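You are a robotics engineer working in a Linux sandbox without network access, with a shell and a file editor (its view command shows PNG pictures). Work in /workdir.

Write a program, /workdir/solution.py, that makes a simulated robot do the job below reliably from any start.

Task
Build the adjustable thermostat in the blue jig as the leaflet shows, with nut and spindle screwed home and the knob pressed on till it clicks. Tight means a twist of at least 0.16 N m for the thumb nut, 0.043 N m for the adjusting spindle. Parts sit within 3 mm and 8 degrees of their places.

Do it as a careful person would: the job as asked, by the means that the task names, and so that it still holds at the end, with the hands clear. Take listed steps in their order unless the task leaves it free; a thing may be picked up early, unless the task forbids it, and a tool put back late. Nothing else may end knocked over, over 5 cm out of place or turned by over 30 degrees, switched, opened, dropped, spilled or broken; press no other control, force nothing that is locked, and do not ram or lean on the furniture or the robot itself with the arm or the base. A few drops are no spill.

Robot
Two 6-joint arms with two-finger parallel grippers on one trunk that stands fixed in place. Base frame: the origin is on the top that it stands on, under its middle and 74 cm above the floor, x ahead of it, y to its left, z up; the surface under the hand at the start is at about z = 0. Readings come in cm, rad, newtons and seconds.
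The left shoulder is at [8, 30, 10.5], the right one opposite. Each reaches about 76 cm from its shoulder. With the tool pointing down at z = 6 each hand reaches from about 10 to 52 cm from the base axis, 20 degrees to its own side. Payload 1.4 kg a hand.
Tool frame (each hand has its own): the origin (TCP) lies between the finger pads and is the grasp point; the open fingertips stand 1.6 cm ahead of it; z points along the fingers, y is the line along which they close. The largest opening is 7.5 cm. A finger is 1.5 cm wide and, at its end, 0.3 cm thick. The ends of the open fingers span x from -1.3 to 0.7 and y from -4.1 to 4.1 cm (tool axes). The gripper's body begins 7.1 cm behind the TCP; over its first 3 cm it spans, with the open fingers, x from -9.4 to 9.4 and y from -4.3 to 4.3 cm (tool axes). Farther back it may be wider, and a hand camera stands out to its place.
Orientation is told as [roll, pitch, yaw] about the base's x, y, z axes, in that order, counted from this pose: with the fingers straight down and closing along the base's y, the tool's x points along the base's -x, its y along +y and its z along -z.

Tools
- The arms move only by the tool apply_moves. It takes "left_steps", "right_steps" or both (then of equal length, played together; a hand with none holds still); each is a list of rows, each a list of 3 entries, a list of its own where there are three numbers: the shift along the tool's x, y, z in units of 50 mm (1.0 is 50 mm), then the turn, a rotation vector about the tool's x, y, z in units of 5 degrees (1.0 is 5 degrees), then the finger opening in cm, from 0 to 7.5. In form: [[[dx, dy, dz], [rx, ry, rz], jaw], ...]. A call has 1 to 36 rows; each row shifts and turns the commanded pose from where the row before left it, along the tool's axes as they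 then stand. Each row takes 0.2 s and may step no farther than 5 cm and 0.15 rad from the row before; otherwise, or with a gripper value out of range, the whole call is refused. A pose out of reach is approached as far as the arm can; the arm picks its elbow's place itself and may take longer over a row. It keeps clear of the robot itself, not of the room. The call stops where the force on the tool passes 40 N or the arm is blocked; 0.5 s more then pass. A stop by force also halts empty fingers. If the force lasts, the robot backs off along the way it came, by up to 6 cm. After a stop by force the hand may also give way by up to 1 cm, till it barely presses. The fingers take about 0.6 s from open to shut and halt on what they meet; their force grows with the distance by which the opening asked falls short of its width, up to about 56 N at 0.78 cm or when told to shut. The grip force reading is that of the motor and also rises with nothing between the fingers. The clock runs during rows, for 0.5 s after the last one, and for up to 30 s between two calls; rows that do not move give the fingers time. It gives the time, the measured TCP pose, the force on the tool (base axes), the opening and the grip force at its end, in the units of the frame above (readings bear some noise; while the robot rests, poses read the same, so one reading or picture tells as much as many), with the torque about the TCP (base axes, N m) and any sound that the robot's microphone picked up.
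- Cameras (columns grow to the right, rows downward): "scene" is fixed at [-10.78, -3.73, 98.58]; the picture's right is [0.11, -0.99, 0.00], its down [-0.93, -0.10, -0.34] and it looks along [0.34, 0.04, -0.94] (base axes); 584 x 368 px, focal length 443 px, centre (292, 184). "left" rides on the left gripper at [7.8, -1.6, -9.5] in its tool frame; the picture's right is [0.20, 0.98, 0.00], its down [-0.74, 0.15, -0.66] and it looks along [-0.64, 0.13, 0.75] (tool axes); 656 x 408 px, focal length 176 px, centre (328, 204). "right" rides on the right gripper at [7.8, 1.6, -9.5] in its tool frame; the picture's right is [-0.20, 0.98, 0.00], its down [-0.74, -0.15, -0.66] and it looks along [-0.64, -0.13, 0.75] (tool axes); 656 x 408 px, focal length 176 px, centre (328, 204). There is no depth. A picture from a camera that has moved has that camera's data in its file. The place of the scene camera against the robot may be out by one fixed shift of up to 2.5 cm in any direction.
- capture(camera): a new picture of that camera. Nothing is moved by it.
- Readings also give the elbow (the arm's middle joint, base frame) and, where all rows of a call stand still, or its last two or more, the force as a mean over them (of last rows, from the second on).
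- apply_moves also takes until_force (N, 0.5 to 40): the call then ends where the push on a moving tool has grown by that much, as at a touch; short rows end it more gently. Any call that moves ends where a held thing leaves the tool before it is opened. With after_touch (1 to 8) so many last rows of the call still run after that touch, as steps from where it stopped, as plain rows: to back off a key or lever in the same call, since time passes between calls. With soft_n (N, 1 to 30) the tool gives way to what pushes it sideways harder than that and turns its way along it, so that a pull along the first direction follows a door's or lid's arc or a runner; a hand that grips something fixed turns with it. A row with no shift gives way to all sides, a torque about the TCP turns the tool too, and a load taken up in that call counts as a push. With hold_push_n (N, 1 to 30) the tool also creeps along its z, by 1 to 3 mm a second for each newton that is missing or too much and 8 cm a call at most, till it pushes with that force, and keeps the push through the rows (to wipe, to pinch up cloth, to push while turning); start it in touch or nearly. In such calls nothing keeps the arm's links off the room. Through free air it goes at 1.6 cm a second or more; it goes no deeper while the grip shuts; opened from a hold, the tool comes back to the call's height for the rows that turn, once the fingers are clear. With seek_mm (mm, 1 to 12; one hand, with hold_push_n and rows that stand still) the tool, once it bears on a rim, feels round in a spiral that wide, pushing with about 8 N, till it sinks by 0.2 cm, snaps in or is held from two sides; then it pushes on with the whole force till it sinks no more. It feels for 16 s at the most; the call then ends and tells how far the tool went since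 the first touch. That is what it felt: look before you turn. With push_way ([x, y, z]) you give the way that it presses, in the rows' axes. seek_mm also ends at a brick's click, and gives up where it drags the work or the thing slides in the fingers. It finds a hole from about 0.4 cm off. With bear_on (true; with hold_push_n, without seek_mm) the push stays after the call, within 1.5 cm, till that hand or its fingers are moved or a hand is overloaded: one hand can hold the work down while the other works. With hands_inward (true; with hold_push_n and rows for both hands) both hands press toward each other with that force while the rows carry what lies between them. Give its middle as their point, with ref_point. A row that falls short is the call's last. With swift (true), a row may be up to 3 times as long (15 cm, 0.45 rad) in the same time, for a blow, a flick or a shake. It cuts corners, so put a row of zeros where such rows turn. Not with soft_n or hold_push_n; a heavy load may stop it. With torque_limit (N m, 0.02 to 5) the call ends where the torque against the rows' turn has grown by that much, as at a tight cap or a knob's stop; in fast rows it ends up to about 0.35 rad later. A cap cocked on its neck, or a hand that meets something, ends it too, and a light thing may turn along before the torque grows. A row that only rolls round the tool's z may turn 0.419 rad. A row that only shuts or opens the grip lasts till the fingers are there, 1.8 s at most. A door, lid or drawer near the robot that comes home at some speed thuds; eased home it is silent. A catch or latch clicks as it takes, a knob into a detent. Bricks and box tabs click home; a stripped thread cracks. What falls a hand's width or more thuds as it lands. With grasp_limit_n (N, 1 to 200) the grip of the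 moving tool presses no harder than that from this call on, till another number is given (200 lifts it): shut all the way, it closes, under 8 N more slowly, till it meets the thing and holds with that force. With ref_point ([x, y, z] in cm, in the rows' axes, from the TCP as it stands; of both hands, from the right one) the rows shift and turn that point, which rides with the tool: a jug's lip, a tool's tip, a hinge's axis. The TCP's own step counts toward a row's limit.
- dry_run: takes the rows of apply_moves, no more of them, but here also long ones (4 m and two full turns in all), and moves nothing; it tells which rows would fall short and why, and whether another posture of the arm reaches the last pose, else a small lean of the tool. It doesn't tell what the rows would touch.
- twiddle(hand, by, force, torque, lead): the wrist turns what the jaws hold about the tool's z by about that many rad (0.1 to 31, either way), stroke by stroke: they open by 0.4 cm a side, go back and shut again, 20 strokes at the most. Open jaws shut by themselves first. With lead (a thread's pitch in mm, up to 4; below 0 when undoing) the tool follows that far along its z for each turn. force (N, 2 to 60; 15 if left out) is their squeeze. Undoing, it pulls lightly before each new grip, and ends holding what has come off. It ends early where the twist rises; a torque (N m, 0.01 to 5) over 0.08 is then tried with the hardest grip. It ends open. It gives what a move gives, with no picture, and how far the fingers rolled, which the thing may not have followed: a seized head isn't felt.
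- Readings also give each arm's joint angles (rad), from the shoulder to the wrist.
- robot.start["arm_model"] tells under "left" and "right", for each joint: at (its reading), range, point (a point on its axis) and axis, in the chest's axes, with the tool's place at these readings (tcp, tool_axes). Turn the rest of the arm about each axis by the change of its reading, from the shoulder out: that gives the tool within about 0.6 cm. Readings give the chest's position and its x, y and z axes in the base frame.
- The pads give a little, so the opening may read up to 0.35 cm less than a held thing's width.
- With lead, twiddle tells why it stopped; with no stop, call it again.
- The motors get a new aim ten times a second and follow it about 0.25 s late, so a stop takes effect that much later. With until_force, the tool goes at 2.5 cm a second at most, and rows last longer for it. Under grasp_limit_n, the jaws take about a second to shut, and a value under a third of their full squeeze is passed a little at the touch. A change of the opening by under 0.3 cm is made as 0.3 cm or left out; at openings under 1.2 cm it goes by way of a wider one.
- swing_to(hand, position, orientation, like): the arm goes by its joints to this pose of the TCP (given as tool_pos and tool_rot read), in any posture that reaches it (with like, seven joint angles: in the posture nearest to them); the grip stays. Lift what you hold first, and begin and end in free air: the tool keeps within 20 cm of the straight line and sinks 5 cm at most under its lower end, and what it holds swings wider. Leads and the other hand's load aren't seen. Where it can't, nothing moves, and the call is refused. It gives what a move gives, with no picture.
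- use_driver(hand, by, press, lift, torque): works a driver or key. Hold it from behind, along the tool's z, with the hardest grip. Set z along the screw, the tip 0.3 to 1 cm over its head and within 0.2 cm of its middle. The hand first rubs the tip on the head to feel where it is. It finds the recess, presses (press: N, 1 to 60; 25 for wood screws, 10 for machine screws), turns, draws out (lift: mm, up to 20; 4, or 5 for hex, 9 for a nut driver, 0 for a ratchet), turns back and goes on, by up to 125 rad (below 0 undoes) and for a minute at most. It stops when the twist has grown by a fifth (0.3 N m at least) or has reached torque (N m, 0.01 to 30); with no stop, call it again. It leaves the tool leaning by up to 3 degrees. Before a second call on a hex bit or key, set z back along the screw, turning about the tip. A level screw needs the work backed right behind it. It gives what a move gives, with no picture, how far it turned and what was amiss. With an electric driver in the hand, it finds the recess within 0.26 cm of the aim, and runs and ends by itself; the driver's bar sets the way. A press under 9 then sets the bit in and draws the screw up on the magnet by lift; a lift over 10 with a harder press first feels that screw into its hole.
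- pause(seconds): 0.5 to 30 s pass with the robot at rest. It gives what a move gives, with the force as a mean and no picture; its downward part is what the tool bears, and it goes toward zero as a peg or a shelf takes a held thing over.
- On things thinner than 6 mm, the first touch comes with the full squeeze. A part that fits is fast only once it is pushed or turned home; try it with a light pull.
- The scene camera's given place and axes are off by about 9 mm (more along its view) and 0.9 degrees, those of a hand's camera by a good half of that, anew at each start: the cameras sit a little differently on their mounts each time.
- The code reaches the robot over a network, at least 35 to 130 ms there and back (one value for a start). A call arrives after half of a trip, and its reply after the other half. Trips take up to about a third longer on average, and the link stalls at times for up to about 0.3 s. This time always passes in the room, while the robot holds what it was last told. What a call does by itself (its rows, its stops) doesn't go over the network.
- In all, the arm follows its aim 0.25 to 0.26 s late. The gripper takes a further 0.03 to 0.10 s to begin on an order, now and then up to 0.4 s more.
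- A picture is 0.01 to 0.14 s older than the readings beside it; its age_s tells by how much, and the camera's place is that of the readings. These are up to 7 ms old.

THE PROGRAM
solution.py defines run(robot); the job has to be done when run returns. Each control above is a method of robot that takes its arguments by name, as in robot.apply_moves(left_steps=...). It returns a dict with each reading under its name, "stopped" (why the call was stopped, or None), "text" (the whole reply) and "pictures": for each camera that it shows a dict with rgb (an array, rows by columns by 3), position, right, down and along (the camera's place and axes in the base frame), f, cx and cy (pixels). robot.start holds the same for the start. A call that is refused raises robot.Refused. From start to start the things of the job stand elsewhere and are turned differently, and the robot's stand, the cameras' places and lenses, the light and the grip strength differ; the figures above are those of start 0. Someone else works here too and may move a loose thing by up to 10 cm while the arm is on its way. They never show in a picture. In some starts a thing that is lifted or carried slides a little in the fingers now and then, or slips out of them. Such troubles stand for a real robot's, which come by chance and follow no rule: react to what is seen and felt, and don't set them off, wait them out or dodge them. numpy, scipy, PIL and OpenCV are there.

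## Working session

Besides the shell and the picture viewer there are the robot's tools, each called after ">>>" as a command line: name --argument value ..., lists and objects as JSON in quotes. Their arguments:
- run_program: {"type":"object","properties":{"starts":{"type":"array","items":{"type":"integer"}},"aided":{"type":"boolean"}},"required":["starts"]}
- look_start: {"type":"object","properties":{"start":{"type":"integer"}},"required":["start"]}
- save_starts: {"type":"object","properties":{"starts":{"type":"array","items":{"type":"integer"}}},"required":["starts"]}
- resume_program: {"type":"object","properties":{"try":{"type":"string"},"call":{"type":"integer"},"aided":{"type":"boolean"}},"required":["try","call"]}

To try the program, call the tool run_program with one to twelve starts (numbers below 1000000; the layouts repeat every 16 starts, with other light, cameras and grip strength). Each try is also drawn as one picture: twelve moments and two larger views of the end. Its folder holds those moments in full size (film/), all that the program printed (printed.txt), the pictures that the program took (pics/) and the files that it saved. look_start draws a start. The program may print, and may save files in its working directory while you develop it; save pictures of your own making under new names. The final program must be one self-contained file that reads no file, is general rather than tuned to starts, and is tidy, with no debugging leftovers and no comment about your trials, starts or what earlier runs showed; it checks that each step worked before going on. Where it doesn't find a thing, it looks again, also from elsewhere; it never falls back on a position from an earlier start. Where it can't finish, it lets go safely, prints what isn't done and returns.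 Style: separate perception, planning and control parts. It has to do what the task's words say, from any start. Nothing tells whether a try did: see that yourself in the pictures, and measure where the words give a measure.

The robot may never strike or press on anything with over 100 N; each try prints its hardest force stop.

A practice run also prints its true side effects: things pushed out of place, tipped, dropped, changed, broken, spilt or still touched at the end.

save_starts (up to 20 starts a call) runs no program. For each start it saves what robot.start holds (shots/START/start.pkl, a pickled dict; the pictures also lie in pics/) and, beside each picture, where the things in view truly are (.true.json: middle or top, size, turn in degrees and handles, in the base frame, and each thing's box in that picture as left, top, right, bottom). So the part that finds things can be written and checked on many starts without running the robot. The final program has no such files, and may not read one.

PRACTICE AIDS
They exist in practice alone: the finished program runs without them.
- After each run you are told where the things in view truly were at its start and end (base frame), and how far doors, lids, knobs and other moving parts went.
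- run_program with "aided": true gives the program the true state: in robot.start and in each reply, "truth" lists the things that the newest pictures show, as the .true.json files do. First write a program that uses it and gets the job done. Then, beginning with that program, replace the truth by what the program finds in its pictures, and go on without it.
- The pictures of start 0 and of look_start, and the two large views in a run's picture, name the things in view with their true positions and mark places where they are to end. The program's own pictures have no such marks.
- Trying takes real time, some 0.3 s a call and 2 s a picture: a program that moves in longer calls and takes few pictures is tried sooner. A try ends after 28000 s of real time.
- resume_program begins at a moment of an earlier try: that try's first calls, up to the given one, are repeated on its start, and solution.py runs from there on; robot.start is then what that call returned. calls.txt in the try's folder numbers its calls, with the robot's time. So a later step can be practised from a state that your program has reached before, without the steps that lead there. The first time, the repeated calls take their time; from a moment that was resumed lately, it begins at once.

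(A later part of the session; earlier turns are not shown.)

```bash
cd /workdir && cat src/g_scene.py && sed -n '/^def draped/,$p' src/d_find.py
```

```text
from f_arm import *
from d_find import *
# =============================================================================
# Perception: the scene
# =============================================================================

SLIDE = np.array([0.4, 0.02, 0.3, 0.06, 0.18, 0.03])      # how a part may slide and turn between the pads


class Scene:
    """Everything that is known to be on the table, kept up to date from pictures."""

    def __init__(self, robot):
        self.belief = Belief()
        self.rig = Rig(robot, self.belief)
        self.fixtures, self.parts, self.leaflets = {}, [], []
        self.strangers = np.zeros(CELLS.shape[:2], bool)
        self.to_strangers = np.zeros(CELLS.shape[:2])      # till it has been seen, anything may stand anywhere
        self.trunk = Frame(np.eye(4), None, SHAPES["trunk"])

    @property
    def things(self):
        return [*self.fixtures.values(), *self.parts]

    @property
    def robot_solids(self):
        return [self.trunk] + [solid for arm in self.rig.arms for solid in arm.solids]

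    def add_part(self, name, where, level=True):
        part = Frame(where, None, SHAPES[name], name)
        self.parts.append(part)
        self.rest(part, where, 0.2, 0.07)
        if not level:
            self.belief.widen(part, spread((0, 0, 0.15), (0.06, 0.06, 0)), np.eye(3))
        elif name in PLATES:
            self.belief.widen(part, spread((0, 0, 0.03), (0.02, 0.02, 0)))
        return part

    def rest(self, part, where, shift, angle, parent=None):
        """Notes that the part lies level there, give or take so much sideways and about the vertical."""
        part.put(where, parent)
        spun = part.name in ROUND and abs(where[2, 2]) > 0.98
        self.belief.reset(part, spread((shift, shift, 0.015), (0.004, 0.004, 1e-4 if spun else angle)), np.eye(3))

    # ---- following things ----

    def _fit(self, views, things, **options):
        sightings = []
        for view in views:
            back = inverse(view.camera.world)
            near = [thing for thing in things for middle in [carry(back, thing.middle)]
                    if middle[2] > -thing.shape.radius and np.linalg.norm(middle) < 20 + 4 * thing.shape.radius]
            sightings.append((view, near or things[:3]))
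        robot = self.robot_solids if not views[0].solids else []
        return Fit(self.belief, sightings, self.things + self.leaflets + robot, **options)

    def _fit_hands(self, views, things):
        """Fits the views to things at rest; a hand whose view does not match gets a second try with more doubt."""
        before, fixtures = self.belief.snapshot(), list(self.fixtures.values())
        fit = self._fit(views, things)
        astray = [contour.view.camera.parent for contour in fit.contours
                  for found, count in [contour.tally(fixtures)] if count > 50 and found < 0.65 * count]
        if astray:
            first = self.belief.snapshot()
            self.belief.restore(before)
            for hand in astray:
                self.belief.widen(hand, spread(0.4, 0.02))
            second = self._fit(views, things)
            if second.match(*fixtures) > fit.match(*fixtures) + 0.08:
                return second
            self.belief.restore(first)
        return fit

    def relocate(self, part, views, fit, pivot, doubt, lead=40):
        """Moves the part to where it shows plainly better than in this fit, within a doubt about a pivot."""
        best, need = self.belief.snapshot(), fit.evidence(part) + lead
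        for where in fit.rivals(part, pivot, doubt):
            part.put(where, part.parent)
            self.belief.reset(part, spread(0.03, 0.015))
            trial = self._fit(views, [part], only=[part])
            if trial.evidence(part) > need and trial.match(part, faint=True) > 0.66:
                best, need, fit = self.belief.snapshot(), trial.evidence(part), trial
        self.belief.restore(best)
        return fit

    def fit(self, views, wary=False):
        """Brings the belief in line with these views of the present moment: first the hands, then their loads.

        A load is suspected of having slid if it matches badly, or if one is `wary`."""
        loads = {arm.load: arm for arm in self.rig.arms if arm.load}
        fit = self._fit_hands(views, [thing for thing in self.things if thing not in loads])
        for part, arm in loads.items():
            held = self._fit(views, [part])
            if held.seen(part, faint=True) > 40 and (wary or held.match(part, faint=True) < 0.6):
                held = self.relocate(part, views, held, arm.hand.world @ pose((0.12, 0, TIP - 0.3)), SLIDE)
            fit.contours += held.contours
        return fit

    def look(self, *arms, wary=False):
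        return self.fit([arm.view() for arm in arms], wary)

    @staticmethod
    def shown(fit, part):
        return fit.match(part) / CLARITY.get(part.name, 1.0)

    def fit_fingers(self, arm):
        """Finds how the camera sits on its hand from the fingers' outline; tells whether that has worked."""
        view, before = arm.view(), self.belief.snapshot()
        offsets = np.random.default_rng(0).multivariate_normal(np.zeros(6), self.belief.of(arm.camera), 12)
        for offset in (np.zeros(6), *offsets):
            arm.camera.nudge(offset)
            if Fit(self.belief, [(view, arm.fingers)], arm.body).match(*arm.fingers) > 0.75:
                return True
            self.belief.restore(before)
        return False

    # ---- finding things ----

    def keep_view(self, arm):
        """A frozen view whose camera stays in the belief, so that it can be fitted later."""
        view = arm.view().freeze(self.robot_solids)
        self.belief.reset(view.camera, spread(0.0, 0.0))
        self.belief.mix(view.camera, 0.0, arm.hand, twist_rates(arm.camera.local))
        self.belief.mix(view.camera, 1.0, arm.camera, np.eye(6))
        return view

    def frozen_views(self, *arms):
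        views = [arm.view() for arm in arms]
        self.fit(views)
        return [view.freeze(self.robot_solids) for view in views]

    def still(self, arm):
        return Still(*self.frozen_views(arm), [*self.fixtures.values(), *self.leaflets])

    def measure(self, part, where, views):
        """Fits the part afresh to frozen views, starting from this pose."""
        self.rest(part, where, 0.04, 0.04, part.parent)
        lean = 0.06 if part.name == "pin" else 0.02
        self.belief.widen(part, spread((0, 0, 0.05), (lean, lean, 0)))
        return self._fit(views, [part])

    def find_scenery(self, views, least_match):
        """Finds the fixtures and the leaflets in kept views; the arms' faults come out with them."""
        fixtures = {name: Frame(np.eye(4), None, SHAPES[name], name) for name in LEVELS}
        for fixture in fixtures.values():
            self.belief.reset(fixture, spread((2, 2, 1e-3), (1e-4, 1e-4, 0.05)))
        before = self.belief.snapshot()
        for _ in range(4):
            found = find_fixtures([Still(view) for view in views])
            if len(found) < len(fixtures):
                break
            self.belief.covariance = before[0].copy()
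            for name, where in found.items():
                fixtures[name].put(where)
            fit = Fit(self.belief, [(view, list(fixtures.values())) for view in views])
            if min(fit.match(fixture) for fixture in fixtures.values()) > least_match:
                self.fixtures, self.leaflets = fixtures, find_leaflets([Still(view) for view in views])
                return True
        self.belief.restore(before)
        return False

    def identify(self, stills, name, area, least_score, fallen):
        """Adds the part where the stills show it best; gives it, or None, and places that need a closer look."""
        for still in stills:
            still.blot_out(self.parts)
        props = self.things if fallen else []
        places = resting_places(area, list(self.fixtures.values()), SHAPES[name], props)
        guesses = [guess._replace(score=guess.score - 0.1 * at_cells(self.strangers, guess.where[:3, 3]))
                   for guess in guess_part(stills, name, places, self.things + self.leaflets, props)]
        guesses.sort(key=lambda guess: -guess.score)
        if not guesses or guesses[0].score < least_score:
            return None, [guess.where for guess in guesses[:2] if guess.score > POSSIBLE]
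        best = guesses[0]
        rivals = [guess.where for guess in guesses[1:3] if guess.score > best.score - 0.12
                  and (name != "spacer" or np.linalg.norm(twist_between(guess.where, best.where)[:3]) < 2)]
        sure = best.score > SURE and not rivals and not fallen
        return self.add_part(name, best.where, best.level), [] if sure else [best.where, *rivals]

    def note_strangers(self, stills):
        for still in stills:
            still.blot_out(self.parts)
        self.strangers = find_strangers(stills, self.things + self.leaflets)
        self.to_strangers = distances_to(self.strangers)
def draped(shape, where, things):
    """The pose in which a part that is laid there comes to rest on the table and the things."""
    for freedom in (0.3, 0.2, 0.1, 0.03, 0.0):
        points, middle = carry(where, shape.edges[::2, :3]), carry(where, shape.edges[:, :3].mean(0))
        rises = np.c_[np.ones(len(points)), np.cross(points - middle, UP)[:, :2]]
        lift, *tilt = linprog([1, 0, 0], -rises, points[:, 2] - heights_under(points, things),
                              bounds=[(None, None)] + 2 * [(-freedom, freedom)]).x
        where = pose(middle + lift * UP, (*tilt, 0)) @ pose(-middle) @ where
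    return where


class Stencil:
    """Points on a part at rest over the origin and around it, the way they face, and the part's tints."""
    INNER = 24

    def __init__(self, name, attitude):
        shape, step, random = SHAPES[name], 0.05, np.random.default_rng(0)
        rest = pose(rotation=ATTITUDES[attitude])
        rest = rest if attitude == "upright" else draped(shape, rest, [])
        corners = carry(rest, shape.edges[:, :3])
        low, high = corners.min(0), corners.max(0)
        places = np.stack(np.meshgrid(*(np.arange(low[k] - 1, high[k] + 1, step) for k in (0, 1))), -1)
        eye = np.array([0, 0, 500.0])
        rays = unit(at_level(places, 0.0).reshape(-1, 3) - eye)
        distance, _, piece = first_hits([Frame(rest, None, shape)], eye, rays)
        solid = np.isfinite(distance).reshape(places.shape[:2])
        depth, gap = (cv2.distanceTransform(np.uint8(mask), cv2.DIST_L2, 5).ravel() * step for mask in (solid, ~solid))
        inner = np.r_[depth.argmax(), random.choice(np.flatnonzero(depth > min(0.1, 0.6 * depth.max())), self.INNER - 1)]
        outer = random.choice(np.flatnonzero((gap > 0.35) & (gap < 0.6)), 20)
        tops = eye + rays[inner] * distance[inner, None]
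        origin = np.r_[tops[0, :2], 0.0]
        self.rest, self.probes = pose(-origin) @ rest, 1
        self.points = np.vstack([tops, at_level(places.reshape(-1, 2)[outer], np.median(tops[:, 2]))]) - origin
        self.facing = np.tile(UP, (len(self.points), 1))
        self.tints = np.array([TINT_OF.get(shape.pieces[k].paint, BLACK) for k in piece[np.r_[inner, 20 * [inner[0]]]]])
        if name == "knob":
            self._use_upright_faces(*shape.box[1, 1:], attitude == "lying")

    def _use_upright_faces(self, radius, length, lying):
        """For a glossy round part, whose upper faces shine like the table."""
        count, inner = np.arange(len(self.points)), np.arange(len(self.points))[:, None] < self.INNER
        outward = np.c_[np.cos(2.4 * count), np.sin(2.4 * count), 0 * count]
        if lying:
            points, facing = 0.6 * radius * outward + np.outer(count % 2 * length, UP), np.outer(count % 2 * 2 - 1, UP)
        else:
            points, facing = radius * outward + np.outer(0.5 + count % 3 / 4, UP), outward
        self.points = np.where(inner, carry(self.rest, points), (radius + 0.6) * outward)
        self.facing, self.probes = np.where(inner, facing @ self.rest[:3, :3].T, unit(outward + UP)), 5

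    def contrast(self, stills, poses, stride=1):
        """How much more the part's tints show in it than around it, with the stencil at each of these poses."""
        points, facing = carry_all(poses, self.points[::stride]), self.facing[::stride] @ np.swapaxes(poses[:, :3, :3], 1, 2)
        shown, seen = tints_at(stills, points, self.tints[::stride], facing)
        inner, outer = (((shown * seen)[:, some].sum(1) + guess) / (seen[:, some].sum(1) + 1)
                        for some, guess in ((slice(self.INNER // stride), 0.2), (slice(self.INNER // stride, None), 0.2)))
        return inner - outer


stencil = functools.cache(Stencil)


def resting_places(area, fixtures, shape, props):
    """Points of the area on the table, on the fixtures' ledges, and wherever the props may hold a part up."""
    shifts = CELL * np.array([(0, 0), (0.5, 0), (0, 0.5), (0.5, 0.5)][:4 if shape.radius < 2 else 1])
    layers = [(area & ~footprint(fixtures), 0.0)]
    for fixture in fixtures:
        for level in LEVELS[fixture.name]:
            ledge = footprint([fixture])
            if level == PEG_SEAT:
                pegs = carry(fixture.world, at_level(np.array(BOARD_PEGS), 0.0))[:, :2]
                ledge &= np.linalg.norm(CELLS[:, :, None] - pegs, axis=-1).min(-1) < 1.4
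            layers.append((area & ledge, level))
    heights = heights_under(at_level(CELLS, 0.0).reshape(-1, 3), props).reshape(area.shape)
    for level in np.arange(0.8, heights.max(), 0.8):
        layers.append((area & (heights < level + 0.4) & grown(heights > level - 0.4, shape.radius), level))
    return np.vstack([at_level(CELLS[mask] + shift, level) for mask, level in layers for shift in shifts])


def likely_poses(stills, name, attitude, places, count=20):
    """The poses at which the part's tints show in it and not around it, best first."""
    pattern = stencil(name, attitude)
    probes = slice(pattern.probes)
    shown = tints_at(stills, places[:, None] + pattern.points[probes], pattern.tints[probes], pattern.facing[probes])[0].max(1)
    places = places[np.argsort(-shown)[:min((shown > 0.08).sum(), 2000 * pattern.probes)]]
    period = 2 * np.pi if attitude == "lying" else np.pi / 12 if name in ROUND else np.pi / 2 if name == "tube" else 2 * np.pi
    yaws = np.arange(0, period - 0.01, np.pi / 12)
    place, yaw = np.indices((len(places), len(yaws))).reshape(2, -1)
    poses = np.array([pose(rotation=angle) for angle in yaws])[yaw]
    poses[:, :3, 3], yaws = places[place], yaws[yaw]
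    for stride, keep in ((4, 1500), (1, 500)):
        contrast = pattern.contrast(stills, poses, stride)
        best = np.argsort(-contrast)[:min(keep, (contrast > 0.08).sum())]
        poses, yaws = poses[best], yaws[best]
    found = []
    while len(poses) and len(found) < count:
        found.append(poses[0] @ pattern.rest)
        apart = np.abs(poses[:, :3, 3] - poses[0, :3, 3]) > [0.8, 0.8, 0.1]
        distinct = apart.any(1) | (np.abs(wrap(yaws - yaws[0], period)) > 0.6)
        poses, yaws = poses[distinct], yaws[distinct]
    return found


def appraise(stills, name, attitude, where, others, level, fallen):
    """Fits a part near this pose to the stills that show it best; edges and tints make up the score."""
    belief, pattern = Belief(), stencil(name, attitude)
    on_rails = abs(carry(where, carry(inverse(pattern.rest), np.zeros(3)))[2] - RAIL_TOP) < 0.01
    sink, lean = (0.25, 0.12) if not level else (0.12, 0.085) if on_rails else (0.02, 0.005)
    part = belief.reset(Frame(where, None, SHAPES[name], name), spread(0.0, 0.0))
    belief.widen(part, spread((0.33, 0.33, sink), (lean, lean, 0.12)), np.eye(3))
    laid, inner = where @ inverse(pattern.rest), slice(pattern.INNER)
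    sharpness = np.array([np.minimum(still.sample(carry(laid, pattern.points[inner]), pattern.facing[inner])[1], 12).mean()
                          for still in stills])
    views = [copy.copy(stills[k]) for k in np.argsort(-sharpness)[:4] if sharpness[k] > 0.55 * sharpness.max()]
    if not views:
        return Guess(0.0, where, level)
    for view in views:
        view.camera = belief.reset(Frame(view.camera.world), spread(0.05, 0.003))
    fit = Fit(belief, [(view, [part]) for view in views], others)
    edges = min(fit.match(part) / CLARITY.get(name, 1.0), 1.0) * fit.seen(part) / (fit.seen(part) + 4)
    tints = min(pattern.contrast(stills, (part.world @ inverse(pattern.rest))[None])[0], 0.85)
    found, due = sum(contour.tally_mark(part) for contour in fit.contours) if fallen and name in MARKS else (0, 0)
    return Guess(edges + 0.5 * tints + 0.5 * (found - 0.5 * due) / (due + 12), part.world, level)


def is_alike(name, first, second):
    """Whether the part looks the same at both poses."""
    step, middle = inverse(first) @ second, SHAPES[name].middle
    turned = tilt_of(step) if name in (*ROUND, "tube") else np.linalg.norm(turn_of(step[:3, :3]))
    return np.linalg.norm(carry(step, middle) - middle) < 0.6 and (turned < 0.4 or turned > 2.7 and name in REVERSIBLE)


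def rise_between(shape, first, second):
    """How much higher or lower a part's corners are at one pose than at the other, at most."""
    return np.abs((first - second)[2] @ np.c_[shape.edges[::4, :3], np.ones(len(shape.edges[::4]))].T).max()


def settled(guess, shape, props):
    """The guess, laid flat if it all but lies on the table; else it counts less the more it floats or is sunk in."""
    flat, points = draped(shape, guess.where, []), carry(guess.where, shape.edges[:, :3])
    if rise_between(shape, flat, guess.where) < 0.3:
        return Guess(guess.score - 0.03, flat, True)
    gap = min(points[:, 2].min(), *(prop.shape.distance(carry(inverse(prop.world), points), 1.0).min() for prop in props))
    return guess._replace(score=guess.score - 0.05 - 0.4 * abs(gap))


def guess_part(stills, name, places, others, props):
    """The distinct poses that a part may have, best first; if there are props, it has fallen among them."""
    guesses, shape = [], SHAPES[name]
    for attitude in attitudes_of(name, bool(props)):
        for rank, where in enumerate(likely_poses(stills, name, attitude, places)):
            if rank > 5 and max(guess.score for guess in guesses) > SURE:
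                break
            lodged = draped(shape, where, props) if props else where
            level = rise_between(shape, lodged, where) < 0.15
            for start in (where, lodged)[:2 - level]:
                guess = appraise(stills, name, attitude, start, others, level, bool(props))
                guesses.append(guess if level else settled(guess, shape, props))
    guesses.sort(key=lambda guess: -guess.score)
    return [guess for k, guess in enumerate(guesses) if not any(is_alike(name, guess.where, g.where) for g in guesses[:k])]
```

```bash
cd /workdir && cat t68.py && cat sol_pinch.py && ls runs | tail -30
```

```text
from harness import *
import glob
for f in sorted(glob.glob('runs/039_*/ck_0.pkl')+glob.glob('runs/04[23]_*/ck_0.pkl')):
    job,calls,truth=load(f); s=f[5:16]
    for p in job.scene.parts:
        if p.name in PLATES:
            t=next(t for t in truth.values() if NAMES.get(t['name'])==p.name)
            d=draped(p.shape,p.world,list(job.scene.fixtures.values()))
            a=lambda w:f'{w[2,3]:.2f} {np.degrees(w[2,1]):2.0f} {np.degrees(w[2,0]):2.0f}'
            s+=f" | {p.name[:3]} {a(p.world)} > {a(d)} ({rise_between(p.shape,d,p.world):.2f}) T{t['tilt']:.0f}"
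    print(s)
import sys; sys.path.insert(0,'/workdir')
from harness import *
def run(robot):
    robot=start(robot); job=Job(robot); rnd=np.random.default_rng(int(abs(robot.start['left_tool_pos'][0])*100))
    cp=Job.check_pin; n={'pin':0,'drop':0}
    def check_pin(s):
        r=cp(s); n['pin']+=1; log('PINOFF',f'{r:.2f}',near_truth(s.stack[1])); return 1.0 if n['pin']==1 else r
    Job.check_pin=check_pin
    lo=Job.lower
    def lower(s,arm,step,goal,watchers):
        if step.name=='washer' and n['drop']<DROPS:
            n['drop']+=1; a=rnd.uniform(0,6.28); d=rnd.uniform(.25,.5)*np.array([np.cos(a),np.sin(a),0])
            arm.settle(arm.load,pose(d)@goal(4.2+rnd.uniform(.2,.8)),np.array([.06,.06,.1,.04,.04,.2]))
            arm.open(arm.gap+.4); arm.shut(20.); log('DROPPED',d)
            raise Setback('dropped for a test')
        return lo(s,arm,step,goal,watchers)
    Job.lower=lower
    try:
        job.set_up(); job.take_stock()
        for step in STEPS[:NSTEPS]: job.carry_out(step)
        log('SHIFTED',job.shifted(),np.max([np.abs(twist_between(job.seats[p],job.in_jig(p))) for p in job.stack],0),loud=True)
    except Exception: log(traceback.format_exc()[-600:],loud=True)
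    log('END',len(job.stack),loud=True)
    job.withdraw()
    log('FINAL',[(NAMES[t['name']],t['centre'],t['yaw'],t['tilt']) for k,t in robot.truth.items() if t['name'] in NAMES and 'spacer' not in t['name']])
NSTEPS=11; DROPS=2
039_start50
039_start51
039_start52
039_start53
039_start54
039_start55
039_start56
039_start57
039_start58
039_start59
039_start60
040_start58
041_start61
041_start62
041_start63
041_start64
041_start65
041_start66
041_start67
041_start68
041_start69
041_start70
041_start71
041_start72
042_start62
042_start64
042_start69
042_start71
043_start69
043_start71
```

```bash
cd /workdir && ./py t68.py 2>&1 | cut -c1-230; cat src/b_models.py
```

```text
039_start49 | bri 1.44 -1  0 > 1.38  0 -0 (0.08) T0 | bim 1.57  1 -0 > 1.38  0 -0 (0.21) T0 | cop 1.53 -0  0 > 1.38  0 -0 (0.16) T0 | bra 1.45  1  0 > 1.38  0 -0 (0.10) T0
039_start50 | bri 1.39 -1 -0 > 1.38 -0 -0 (0.04) T0 | bim 1.54  1 -0 > 1.38 -0 -0 (0.18) T0 | cop 1.51  3  0 > 1.38 -0 -0 (0.19) T0 | bra 1.47  2 -0 > 1.38 -0 -0 (0.13) T0
039_start51 | bri 1.43 -0 -0 > 1.38  0  0 (0.05) T0 | bim 1.47  3 -1 > 1.38  0  0 (0.14) T0 | cop 1.55  0 -0 > 1.38  0  0 (0.18) T0 | bra 1.53  1 -0 > 1.41  0  5 (0.38) T0
039_start52 | bri 1.51 -0 -0 > 1.38  0  0 (0.14) T0 | bim 1.54  1 -0 > 1.38  0  0 (0.18) T0 | cop 1.48  1 -0 > 1.38  0  0 (0.11) T0 | bra 1.48 -1 -0 > 1.38  0  0 (0.13) T0
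039_start53 | bri 1.51 -1 -0 > 1.38 -0 -0 (0.15) T0 | bim 1.47 -1  0 > 1.38 -0 -0 (0.11) T0 | cop 1.50  0  0 > 1.38 -0 -0 (0.13) T0 | bra 1.51  2  0 > 1.38 -0 -0 (0.17) T0
039_start54 | bri 1.41 -1  0 > 1.38  0  0 (0.06) T0 | bim 1.49  3  0 > 1.38  0  0 (0.17) T0 | cop 1.45  3  0 > 1.38  0  0 (0.13) T0 | bra 1.47 -0 -0 > 1.38  0  0 (0.09) T0
039_start55 | bri 1.45 -1 -0 > 1.38  0  0 (0.09) T0 | bim 1.55  1  1 > 1.38  0  0 (0.23) T0 | cop 1.51  2 -0 > 1.38  0  0 (0.16) T0 | bra 1.53 -1  1 > 1.38  0  0 (0.20) T0
039_start56 | bim 1.42 -1  0 > 1.38 -0  0 (0.06) T0 | cop 1.41  0  0 > 1.38 -0  0 (0.04) T0 | bra 1.52  1 -1 > 1.38 -0  0 (0.18) T0 | bri 1.38 -0  0 > 1.38 -0  0 (0.01) T0
039_start57 | bri 1.44 -1  0 > 1.38  0  0 (0.12) T0 | bim 1.47 -0 -0 > 1.38  0  0 (0.09) T0 | cop 1.48  1  0 > 1.38  0  0 (0.12) T0 | bra 1.43  0 -0 > 1.38  0  0 (0.06) T0
039_start58 | bri 1.39  1 -0 > 1.38  0  0 (0.05) T0 | bim 1.58  3  0 > 1.38  0  0 (0.25) T0 | cop 1.51  5 -0 > 1.38  0  0 (0.21) T0 | bra 1.49  7 -1 > 1.38  0  0 (0.23) T0
039_start59 | bri 1.45  0  0 > 1.38 -0  0 (0.10) T0 | bim 1.49  2  0 > 1.38 -0  0 (0.15) T0 | cop 1.44  1  0 > 1.38 -0  0 (0.09) T0 | bra 1.41 -1  0 > 1.38 -0  0 (0.04) T0
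039_start60 | bri 1.49  0 -0 > 1.38 -0 -0 (0.12) T0 | bim 1.97  5 -17 > 1.89  1 -18 (0.14) T18 | cop 1.49  3 -0 > 1.38 -0 -0 (0.16) T0 | bra 1.49  2 -0 > 1.38 -0 -0 (0.14) T0
042_start62 | bri 1.44  1  0 > 1.38 -0  0 (0.10) T0 | bim 1.44 -0 -0 > 1.38 -0  0 (0.07) T0 | cop 1.41 -0 -0 > 1.38 -0  0 (0.04) T0 | bra 1.40 -0  0 > 1.38 -0  0 (0.03) T0
042_start64 | bri 1.46 -1  0 > 1.93 -21 -7 (0.91) T0 | bim 1.44  3  0 > 1.38  0 -0 (0.10) T0 | cop 1.44  1 -0 > 1.38  0 -0 (0.09) T0 | bra 1.47  1  0 > 1.38  0 -0 (0.11) T0
042_start69 | bri 1.50  2  1 > 1.38 -0 -0 (0.22) T0 | bim 1.46  0 -0 > 1.38 -0 -0 (0.09) T0 | cop 1.41  0 -0 > 1.38 -0 -0 (0.05) T0 | bra 1.63  4  0 > 1.38 -0 -0 (0.31) T0
042_start71 | bri 1.51  0 -0 > 1.38 -0 -0 (0.14) T0 | bim 1.65  0  2 > 1.38 -0 -0 (0.44) T0 | cop 1.48  4 -1 > 1.38 -0 -0 (0.17) T0 | bra 1.53  4 -0 > 1.38 -0 -0 (0.21) T0
043_start69 | bim 1.54  4  0 > 1.38  0  0 (0.23) T0 | cop 1.51  2 -0 > 1.38  0  0 (0.17) T0 | bra 1.48  4 -0 > 1.38  0  0 (0.17) T0 | bri 1.46  0 -0 > 1.38  0  0 (0.09) T0
043_start71 | bim 1.59  1  1 > 1.38  0 -0 (0.32) T0 | cop 1.55  5 -0 > 1.38  0 -0 (0.25) T0 | bra 1.53  2  0 > 1.38  0 -0 (0.19) T0 | bri 1.44 -0 -0 > 1.38  0 -0 (0.07) T0
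from a_geometry import *
# =============================================================================
# Geometry: the kit and the hand
# =============================================================================
# The fixtures' x runs to the robot's right, their y away from it.  A part's z
# is its axis in the finished thermostat, and its x points from stud to post.

PLATE = 0.12          # thickness of the three blades
SPACER = 0.62         # height of a ceramic spacer
JIG_FLOOR = 1.9       # height of the pocket's floor
STUD_X, STUD_TOP, PAD_TOP, POST_TOP = -2.1, 4.2, 0.5, 2.76
CUP_X, CUP_TOP, BUSH_X, BUSH_TOP = 4.1, 0.7, 2.8, 0.7
BOARD_TOP, PEG_SEAT, RAIL_TOP, RACK_FLOOR = 1.6, 2.4, 1.4, 0.48
BOARD_PEGS = ((-4.4, -6.0), (0.0, -6.0), (4.4, -6.0), (-4.4, -1.2), (4.4, -1.2))
SPINDLE_HOLE = (4.4, 3.6)
TIP, TIP_NEAR, TIP_FAR = 1.6, 0.74, -0.37      # the finger's end, in the tool frame


def screws(x, y, z):
    return [disc(side * x, y, 0.345, z, z + 0.04, "screw") for side in (1, -1)]


def peg(x, y, seat, spigot):
    return [disc(x, y, seat, BOARD_TOP, PEG_SEAT, "green"), disc(x, y, spigot, PEG_SEAT, 2.66, "green")]


def blade(paint, hole, arm, tail=None):
    pieces = [square(0, 0, 0.9, 0, PLATE, paint, [square(0, 0, hole, 0, PLATE)]), taper(0.9, *arm, 0, PLATE, paint)]
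    return pieces + ([taper(-3.0, -0.9, tail, tail, 0, PLATE, paint)] if tail else [])


def annulus(paint, radius, bore, height):
    return [disc(0, 0, radius, 0, height, paint, [disc(0, 0, bore, 0, height)])]


def finger(side):
    """One finger; y counts from its pad.  Sections are (z, near x, far x, inner y, outer y)."""
    sections = ((TIP, TIP_NEAR, TIP_FAR, 0.0, 0.28), (-1.1, 0.75, -2.78, 0.067, 0.75),
                (-5.47, 0.75, -6.0, 0.356, 2.57), (-6.1, 0.75, -7.7, 0.42, 2.58))
    rings = [[(near, side * inner, z), (far, side * inner, z), (far, side * outer, z), (near, side * outer, z)]
             for z, near, far, inner, outer in sections]
    faces = [(0, 1, 2, 3), (4, 5, 6, 7), (0, 1, 5, 4), (1, 2, 6, 5), (2, 3, 7, 6), (3, 0, 4, 7)]
    return Shape([Hull(a + b, faces, "hand") for a, b in zip(rings, rings[1:])], 0.15)


SHAPES = {name: Shape(pieces, step) for name, step, pieces in (
    ("jig", 0.12, [block(-6.3, 6.3, -2.6, 2.6, 0, 2.19, "blue", [block(-3.765, 3.765, -1.16, 1.16, JIG_FLOOR, 2.19)]),
                   disc(-4.3, -1.9, 0.49, 2.19, 2.21, "white"), *screws(5.41, 0, 2.19)]),
    ("board", 0.15, [block(-6.6, 6.6, -8.2, 8.2, 0, BOARD_TOP, "green",
                           [square(-4.4, 3.6, 0.475, 0.6, BOARD_TOP), disc(*SPINDLE_HOLE, 0.345, 0.6, BOARD_TOP),
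                            disc(0, -1.1, 0.26, 0.9, BOARD_TOP)]),
                     *(piece for place in BOARD_PEGS[:3] for piece in peg(*place, 0.845, 0.565)),
                     *peg(*BOARD_PEGS[3], 0.5, 0.23), *peg(*BOARD_PEGS[4], 0.7, 0.25), *screws(5.6, 7.22, BOARD_TOP)]),
    ("rack", 0.15, [block(-4.4, 4.4, -8.8, 8.8, 0, RACK_FLOOR, "green"), *screws(3.6, 0, RACK_FLOOR),
                    *(block(x - 0.2, x + 0.2, -8.6, 8.6, RACK_FLOOR, RAIL_TOP - 0.02, "green") for x in (-1.5, 1.5))]),
    ("bracket", 0.08, [block(-3.7, 3.7, -1.1, 1.1, 0, 0.29, "steel"), block(-3.2, 0.58, -1.0, 1.0, 0.29, PAD_TOP, "steel"),
                       square(STUD_X, 0, 0.245, PAD_TOP, 2.9, "steel"), disc(STUD_X, 0, 0.25, 2.9, 4.02, "steel"),
                       disc(STUD_X, 0, 0.25, 4.02, STUD_TOP - 0.03, "steel", top=0.15),
                       block(2.96, 3.65, -0.6, 0.6, 0.29, POST_TOP, "steel"), disc(3.3, 0, 0.2, POST_TOP, 3.29, "steel"),
                       disc(3.3, 0, 0.2, 3.29, 3.44, "steel", top=0.11)]),
    ("bimetal", 0.08, blade("zinc", 0.3, (4.6, 0.65, 0.55))
     + [disc(CUP_X, 0, 0.4, PLATE, CUP_TOP, "zinc", [disc(CUP_X, 0, 0.28, 0.2, CUP_TOP)])]),
    ("copper", 0.08, blade("copper", 0.473, (3.5, 0.455, 0.352), 0.325) + [disc(3.1, 0, 0.2, PLATE, 0.39, "steel")]),
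    ("brass", 0.08, blade("brass", 0.473, (4.4, 0.455, 0.26), 0.405) + [disc(3.1, 0, 0.2, -0.27, 0, "steel")]),
    ("bridge", 0.08, [block(-1.0, 6.0, -0.9, 0.9, 0, 0.19, "steel",
                            [square(0, 0, 0.3, 0, 0.19), disc(5.4, 0, 0.25, 0, 0.19), disc(BUSH_X, 0, 0.33, 0, 0.19)]),
                      disc(BUSH_X, 0, 0.65, 0.19, BUSH_TOP, "brass", [disc(BUSH_X, 0, 0.41, 0.19, BUSH_TOP)])]),
    ("spacer", 0.08, annulus("white", 1.105, 0.665, SPACER)),
    ("washer", 0.06, annulus("steel", 0.705, 0.32, 0.17)),
    ("ring", 0.08, annulus("red", 1.21, 0.39, 0.42)),
    ("nut", 0.08, [disc(0, 0, 0.6, 0, 0.3, "brass", [disc(0, 0, 0.3, 0, 0.3)]),
                   disc(0, 0, 1.19, 0.3, 1.19, "brass", [disc(0, 0, 0.3, 0.3, 1.19)])]),
    ("pin", 0.05, [disc(0, 0, 0.198, 0, 1.27, "white")]),
    ("tube", 0.06, [square(0, 0, 0.425, 0, 2.08, "white", [square(0, 0, 0.286, 0, 2.08)])]),
    ("knob", 0.08, [disc(0, 0, 1.28, 0, 1.4, "black", [disc(0, 0, 0.39, 0, 1.4)]),
                    disc(0, 0, 1.28, 1.4, 1.7, "table", top=1.06)]),      # its top shines like the table
    ("spindle", 0.08, [disc(0, 0, 0.28, 0, 1.0, "steel"), disc(0, 0, 0.5, 1.0, 2.0, "steel"),
                       disc(0, 0, 0.9, 2.0, 3.0, "steel"), disc(0, 0, 0.3, 3.0, 4.5, "steel"),
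                       disc(0, 0, 0.3, 4.5, 4.68, "steel", top=0.15)]),
    ("palm", 2.0, [block(-9.6, 1.0, -6.3, 6.3, -7.6, -6.1, "hand"), block(-9.4, 0.4, -4.7, 4.7, -10.2, -7.6, "hand"),
                   disc(-4.5, 0, 3.3, -20.0, -10.2, "hand")]),
    ("stalk", 1.5, [block(6.9, 9.9, -3.0, 3.0, -12.0, -8.8, "hand"), block(-1.0, 6.9, -2.0, 2.0, -16.0, -10.5, "hand")]),
    ("leaflet", 3.0, [Hull([(x, y, z) for x in (-21.5, 21.5) for y, z in ((0, 0), (13.0, 27.0), (20.0, 0))],
                           [(0, 1, 2), (3, 4, 5), (0, 1, 4, 3), (1, 2, 5, 4), (2, 0, 3, 5)], "white")]),
    ("link", 3.0, [disc(0, 0, 4.2, -3.0, 30.0, "hand")]),
    ("foot", 3.0, [block(-5.0, 6.0, -5.5, 5.5, 0, 14.0, "hand")]),
    ("trunk", 3.0, [disc(0, 0, 5.0, 0, 4.5, "hand"), disc(0, 0, 4.0, 4.5, 60.0, "hand")]),
)}
FINGERS = (finger(1), finger(-1))
ROUND = ("spacer", "washer", "ring", "nut", "pin", "knob", "spindle")
BLADES = ("bimetal", "copper", "brass")
PLATES = (*BLADES, "bridge")
REVERSIBLE = ("spacer", "washer", "ring", "pin", "tube")
ATTITUDES = {"upright": (0, 0, 0), "lying": (0, np.pi / 2, 0), "flipped": (np.pi, 0, 0),
             "left": (-np.pi / 2, 0, 0), "right": (np.pi / 2, 0, 0)}
# The round mark (x and radius) that tells one face of a part from the other.
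MARKS = {"nut": (0, 0.6), "knob": (0, 0.39), "copper": (3.1, 0.2), "brass": (3.1, 0.2), "bimetal": (CUP_X, 0.4),
         "bridge": (BUSH_X, 0.65)}
# How else a part may lie after a fall.
TUMBLES = {"bracket": ["left", "right"], "nut": ["flipped", "lying"], "knob": ["flipped", "lying"], "pin": ["lying"],
           "tube": ["lying"], **{name: ["flipped"] for name in PLATES}}
```

```bash
cd /workdir && sed -n 1,140p src/h_plan.py
```

```text
from g_scene import *
# =============================================================================
# Planning: grips, viewpoints and routes
# =============================================================================

# The pads meet a part at (x, z), with the fingertips reaching past that by the bite.  The hand has one of the
# yaws about the part's axis, any lean about the line between its pads, and the skew about its own axis.
Contact = collections.namedtuple("Contact", "x z bite width yaws skew", defaults=[0.0])
Grip = collections.namedtuple("Grip", "flaw hand width")
Transfer = collections.namedtuple("Transfer", "merit arm hold width goal")

ONE, ALONG, ACROSS = (0.0,), (0.0, np.pi), (np.pi / 2, -np.pi / 2)
QUARTERS = ALONG + ACROSS
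CONTACTS = {
    "bracket": [(STUD_X, 2.3, 0.8, 0.49, QUARTERS), (3.3, 2.1, 0.7, 1.2, ALONG), (3.3, 2.1, 0.7, 0.69, ACROSS)],
    "bimetal": [(x, 0.06, 0.38, 1.8, ALONG) for x in (-0.65, -0.45, -0.2, 0.3)],
    "copper": [(x, 0.06, 0.36, 1.8, ALONG) for x in (0.0, 0.3, 0.55)],
    "brass": [(x, 0.06, 0.36, 1.8, ALONG) for x in (0.15, 0.4, 0.65)],
    "bridge": [(x, 0.1, 0.55, 1.8, ALONG) for x in (2.2, 2.5, 2.8, 3.1, 3.4)],
    "tube": [(0, 1.55, 0.5, 0.85, ONE)], "pin": [(0, 1.0, 0.33, 0.4, ONE)],
    "spacer": [(0, 0.42, 0.33, 2.21, ONE)], "ring": [(0, 0.25, 0.25, 2.42, ONE)],
    "washer": [(0, 0.09, 0.15, 1.41, ONE)], "nut": [(0, 0.9, 0.45, 2.4, ONE)],
    "knob": [(0, 0.9, 0.6, 2.56, ONE)], "spindle": [(0, 2.5, 0.42, 1.8, ONE)],
}
# Poorer holds, for a part that lies where there is no room for the others.
SPARE_CONTACTS = {
    "bimetal": [(x, 0.06, 0.38, 1.38 - 0.054 * x, ALONG) for x in (1.9, 2.2, 2.5)],
    "copper": [(-2.3, 0.06, 0.4, 0.65, ALONG)], "brass": [(-2.3, 0.06, 0.4, 0.81, ALONG)],
}
# Holds that only serve to shift a part or to turn it over.
ROUGH_CONTACTS = {
    "bimetal": [(CUP_X, 0.06, 0.38, 1.16, ALONG)], "copper": [(3.0, 0.06, 0.36, 0.74, ALONG)],
    "brass": [(3.6, 0.06, 0.36, 0.61, ALONG), (3.1, -0.25, 0.1, 0.4, ALONG)],
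    "bridge": [(x, 0.1, 0.4, 1.8, ALONG) for x in (-0.6, 1.0, 4.5, 5.6)],
    "spindle": [(0, 2.5, 0.42, 2.0, ONE, skew) for skew in (0.45, -0.45)],
}
CUP_CONTACTS = {"bimetal": [(CUP_X + 0.1, 0.55, 0.3, 1.3, (np.pi,)), (CUP_X - 0.1, 0.55, 0.3, 1.3, (2.6, 2.9, -2.9, -2.6))]}
# The holds that serve each purpose, and how much poorer they are.
HOLDS = {"fit": [(CONTACTS, 0.0), (SPARE_CONTACTS, 0.8)],
         "shift": [(CONTACTS, 0.0), (SPARE_CONTACTS, 0.8), (ROUGH_CONTACTS, 0.8)],
         "straighten": [(CUP_CONTACTS, 0.0)]}
SHALLOW_BITES = ((0.25, 0.4), (0.12, 0.8))      # and how much poorer they are
PAD_PLACE = {"nut": 0.0, "spindle": 0.0, "knob": 0.0, "pin": 0.4, "tube": 0.25}      # along the tool's x
LEANS = np.radians(np.arange(-180, 180, 5))
PARKED = np.array([0.0, -0.5, 2.2, 0.05, np.pi / 2, 0.0])
RIGHTING_TILTS = (0.0, 0.15, 0.35, 0.7, 1.15, 1.3, 1.65, 1.85)      # at which a part is let go to topple the rest of the way
SPARE_GAP = 0.8       # how much wider than a part the fingers open
LEVERS = np.array([45, 45, 35, 25, 20, 12])      # how far the hand goes for each rad of each joint, at the most
ROUTE_MARGIN = 1.5
ARM_MARGIN = 2.5      # how much more room the arms leave each other
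STRANGER_HEIGHT = 9.5       # how tall things are taken to be that do not belong to the kit


def raised(poses, height):
    return pose(height * UP) @ poses


def spins_of(name):
    """The turns about its axis that leave a part as it was."""
    count = 24 if name in ROUND else 4 if name == "tube" else 1
    return np.array([pose(rotation=angle) for angle in np.arange(count) * 2 * np.pi / count])


def finger_room(points, gap):
    """How near points in the tool frame come to the fingers."""
    return min(shape.distance(points - [0, side * gap / 2, 0], 1.0).min(initial=1.0)
               for shape, side in zip(FINGERS, (1, -1)))


def in_sight(solids, eye, points):
    """Which of the points none of the solids hides from the eye."""
    return first_hits(solids, eye, unit(points - eye))[0] > np.linalg.norm(points - eye, axis=1) - 0.12


def clearances(gaps, points):
    """What is left of the gaps at points of a hand, which needs more room the farther from its tips."""
    return gaps - 0.06 * (TIP - points[:, 2])


def levelling(where):
    """How a part stands to the table, whatever its place and yaw: the row of its pose that gives heights."""
    return tuple(np.round(where[2], 2))


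def hand_on(name, contact, rotation, bite, slope):
    """The hand's pose in the part's frame; a hand whose x slopes up or down holds with its pads' low corner."""
    corner = TIP_FAR + 0.25 if slope > 0 else TIP_NEAR - 0.32
    on_pad = np.interp(abs(slope) * (name != "spindle"), (0.05, 0.25), (PAD_PLACE.get(name, 0.12), corner))
    return pose((contact.x, 0, contact.z), rotation) @ pose((-on_pad, 0, bite - TIP))


@functools.cache
def grips_between(name, start, goal, purpose):
    """Grips that keep the hand off the table with the part at both levellings, best first."""
    rows, options, grips = np.swapaxes([start, goal] @ spins_of(name), 0, 1), [], []
    for table, flaw in HOLDS[purpose]:
        for contact in (Contact(*entry) for entry in table.get(name, [])):
            for yaw, lean in itertools.product(contact.yaws, LEANS):
                rotation = turn(yaw * UP) @ turn((0, lean, 0)) @ TOOL_DOWN @ turn(contact.skew * UP)
                steepest = rows[[0, 1], (rows[..., :3] @ rotation[:, 2]).argmin(1)]
                tilt = np.arccos(np.clip(-steepest[:, :3] @ rotation[:, 2], -1, 1)).max()
                options.append((tilt, flaw, contact, rotation, steepest))
    least = min(option[0] for option in options)
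    for tilt, flaw, contact, rotation, steepest in options:
        bites = [(contact.bite, 0.0)] + [entry for entry in SHALLOW_BITES if entry[0] < contact.bite - 0.1]
        for bite, poorer in bites * int(tilt < min(least + 0.54, 1.4)):
            hand = hand_on(name, contact, rotation, bite, steepest[0, :3] @ rotation[:, 0])
            points = hand_points(round(contact.width + SPARE_GAP, 1))
            heights = steepest[:, :3] @ carry(hand, points).T + steepest[:, 3:]
            if clearances(heights, points).min() > -0.11:
                if finger_room(carry(inverse(hand), SHAPES[name].edges[:, :3]), contact.width + 0.1) > 0:
                    grips.append(Grip(0.8 * (tilt - least) + flaw + poorer, hand, contact.width))
    return sorted(grips, key=lambda grip: grip.flaw)


@functools.cache
def releases_for(name):
    """Tilted poses on and just over the table, and the tilt that the part surely topples to from each."""
    shape, releases = SHAPES[name], []
    axes = [(0, 1, 0)] if name in (*ROUND, "tube") else [(0, 1, 0), (0, -1, 0), (1, 0, 0), (-1, 0, 0)]
    for tilt, axis in itertools.product(RIGHTING_TILTS, np.array(axes)):
        end = pose(rotation=(tilt + 0.1) * axis)
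        for _ in range(4):
            end = draped(shape, end, [])
        releases += [(raised(grounded(shape, pose(rotation=tilt * axis)), drop), tilt_of(end)) for drop in (0.0, 0.5, 1.0)]
    return releases


class Planner:
    """Finds postures and routes that keep the arms clear of the table, its things and each other."""

    def __init__(self, scene):
        self.scene, self.random = scene, np.random.default_rng(1)
        self.whim = 0.0      # how far chance sways the choice of a grip, so that one that failed is not kept to
        self.stances = {}

    # ---- room ----

    def _gaps(self, points, things, within):
        """Each point's distance from the table and the things, up to a limit."""
```

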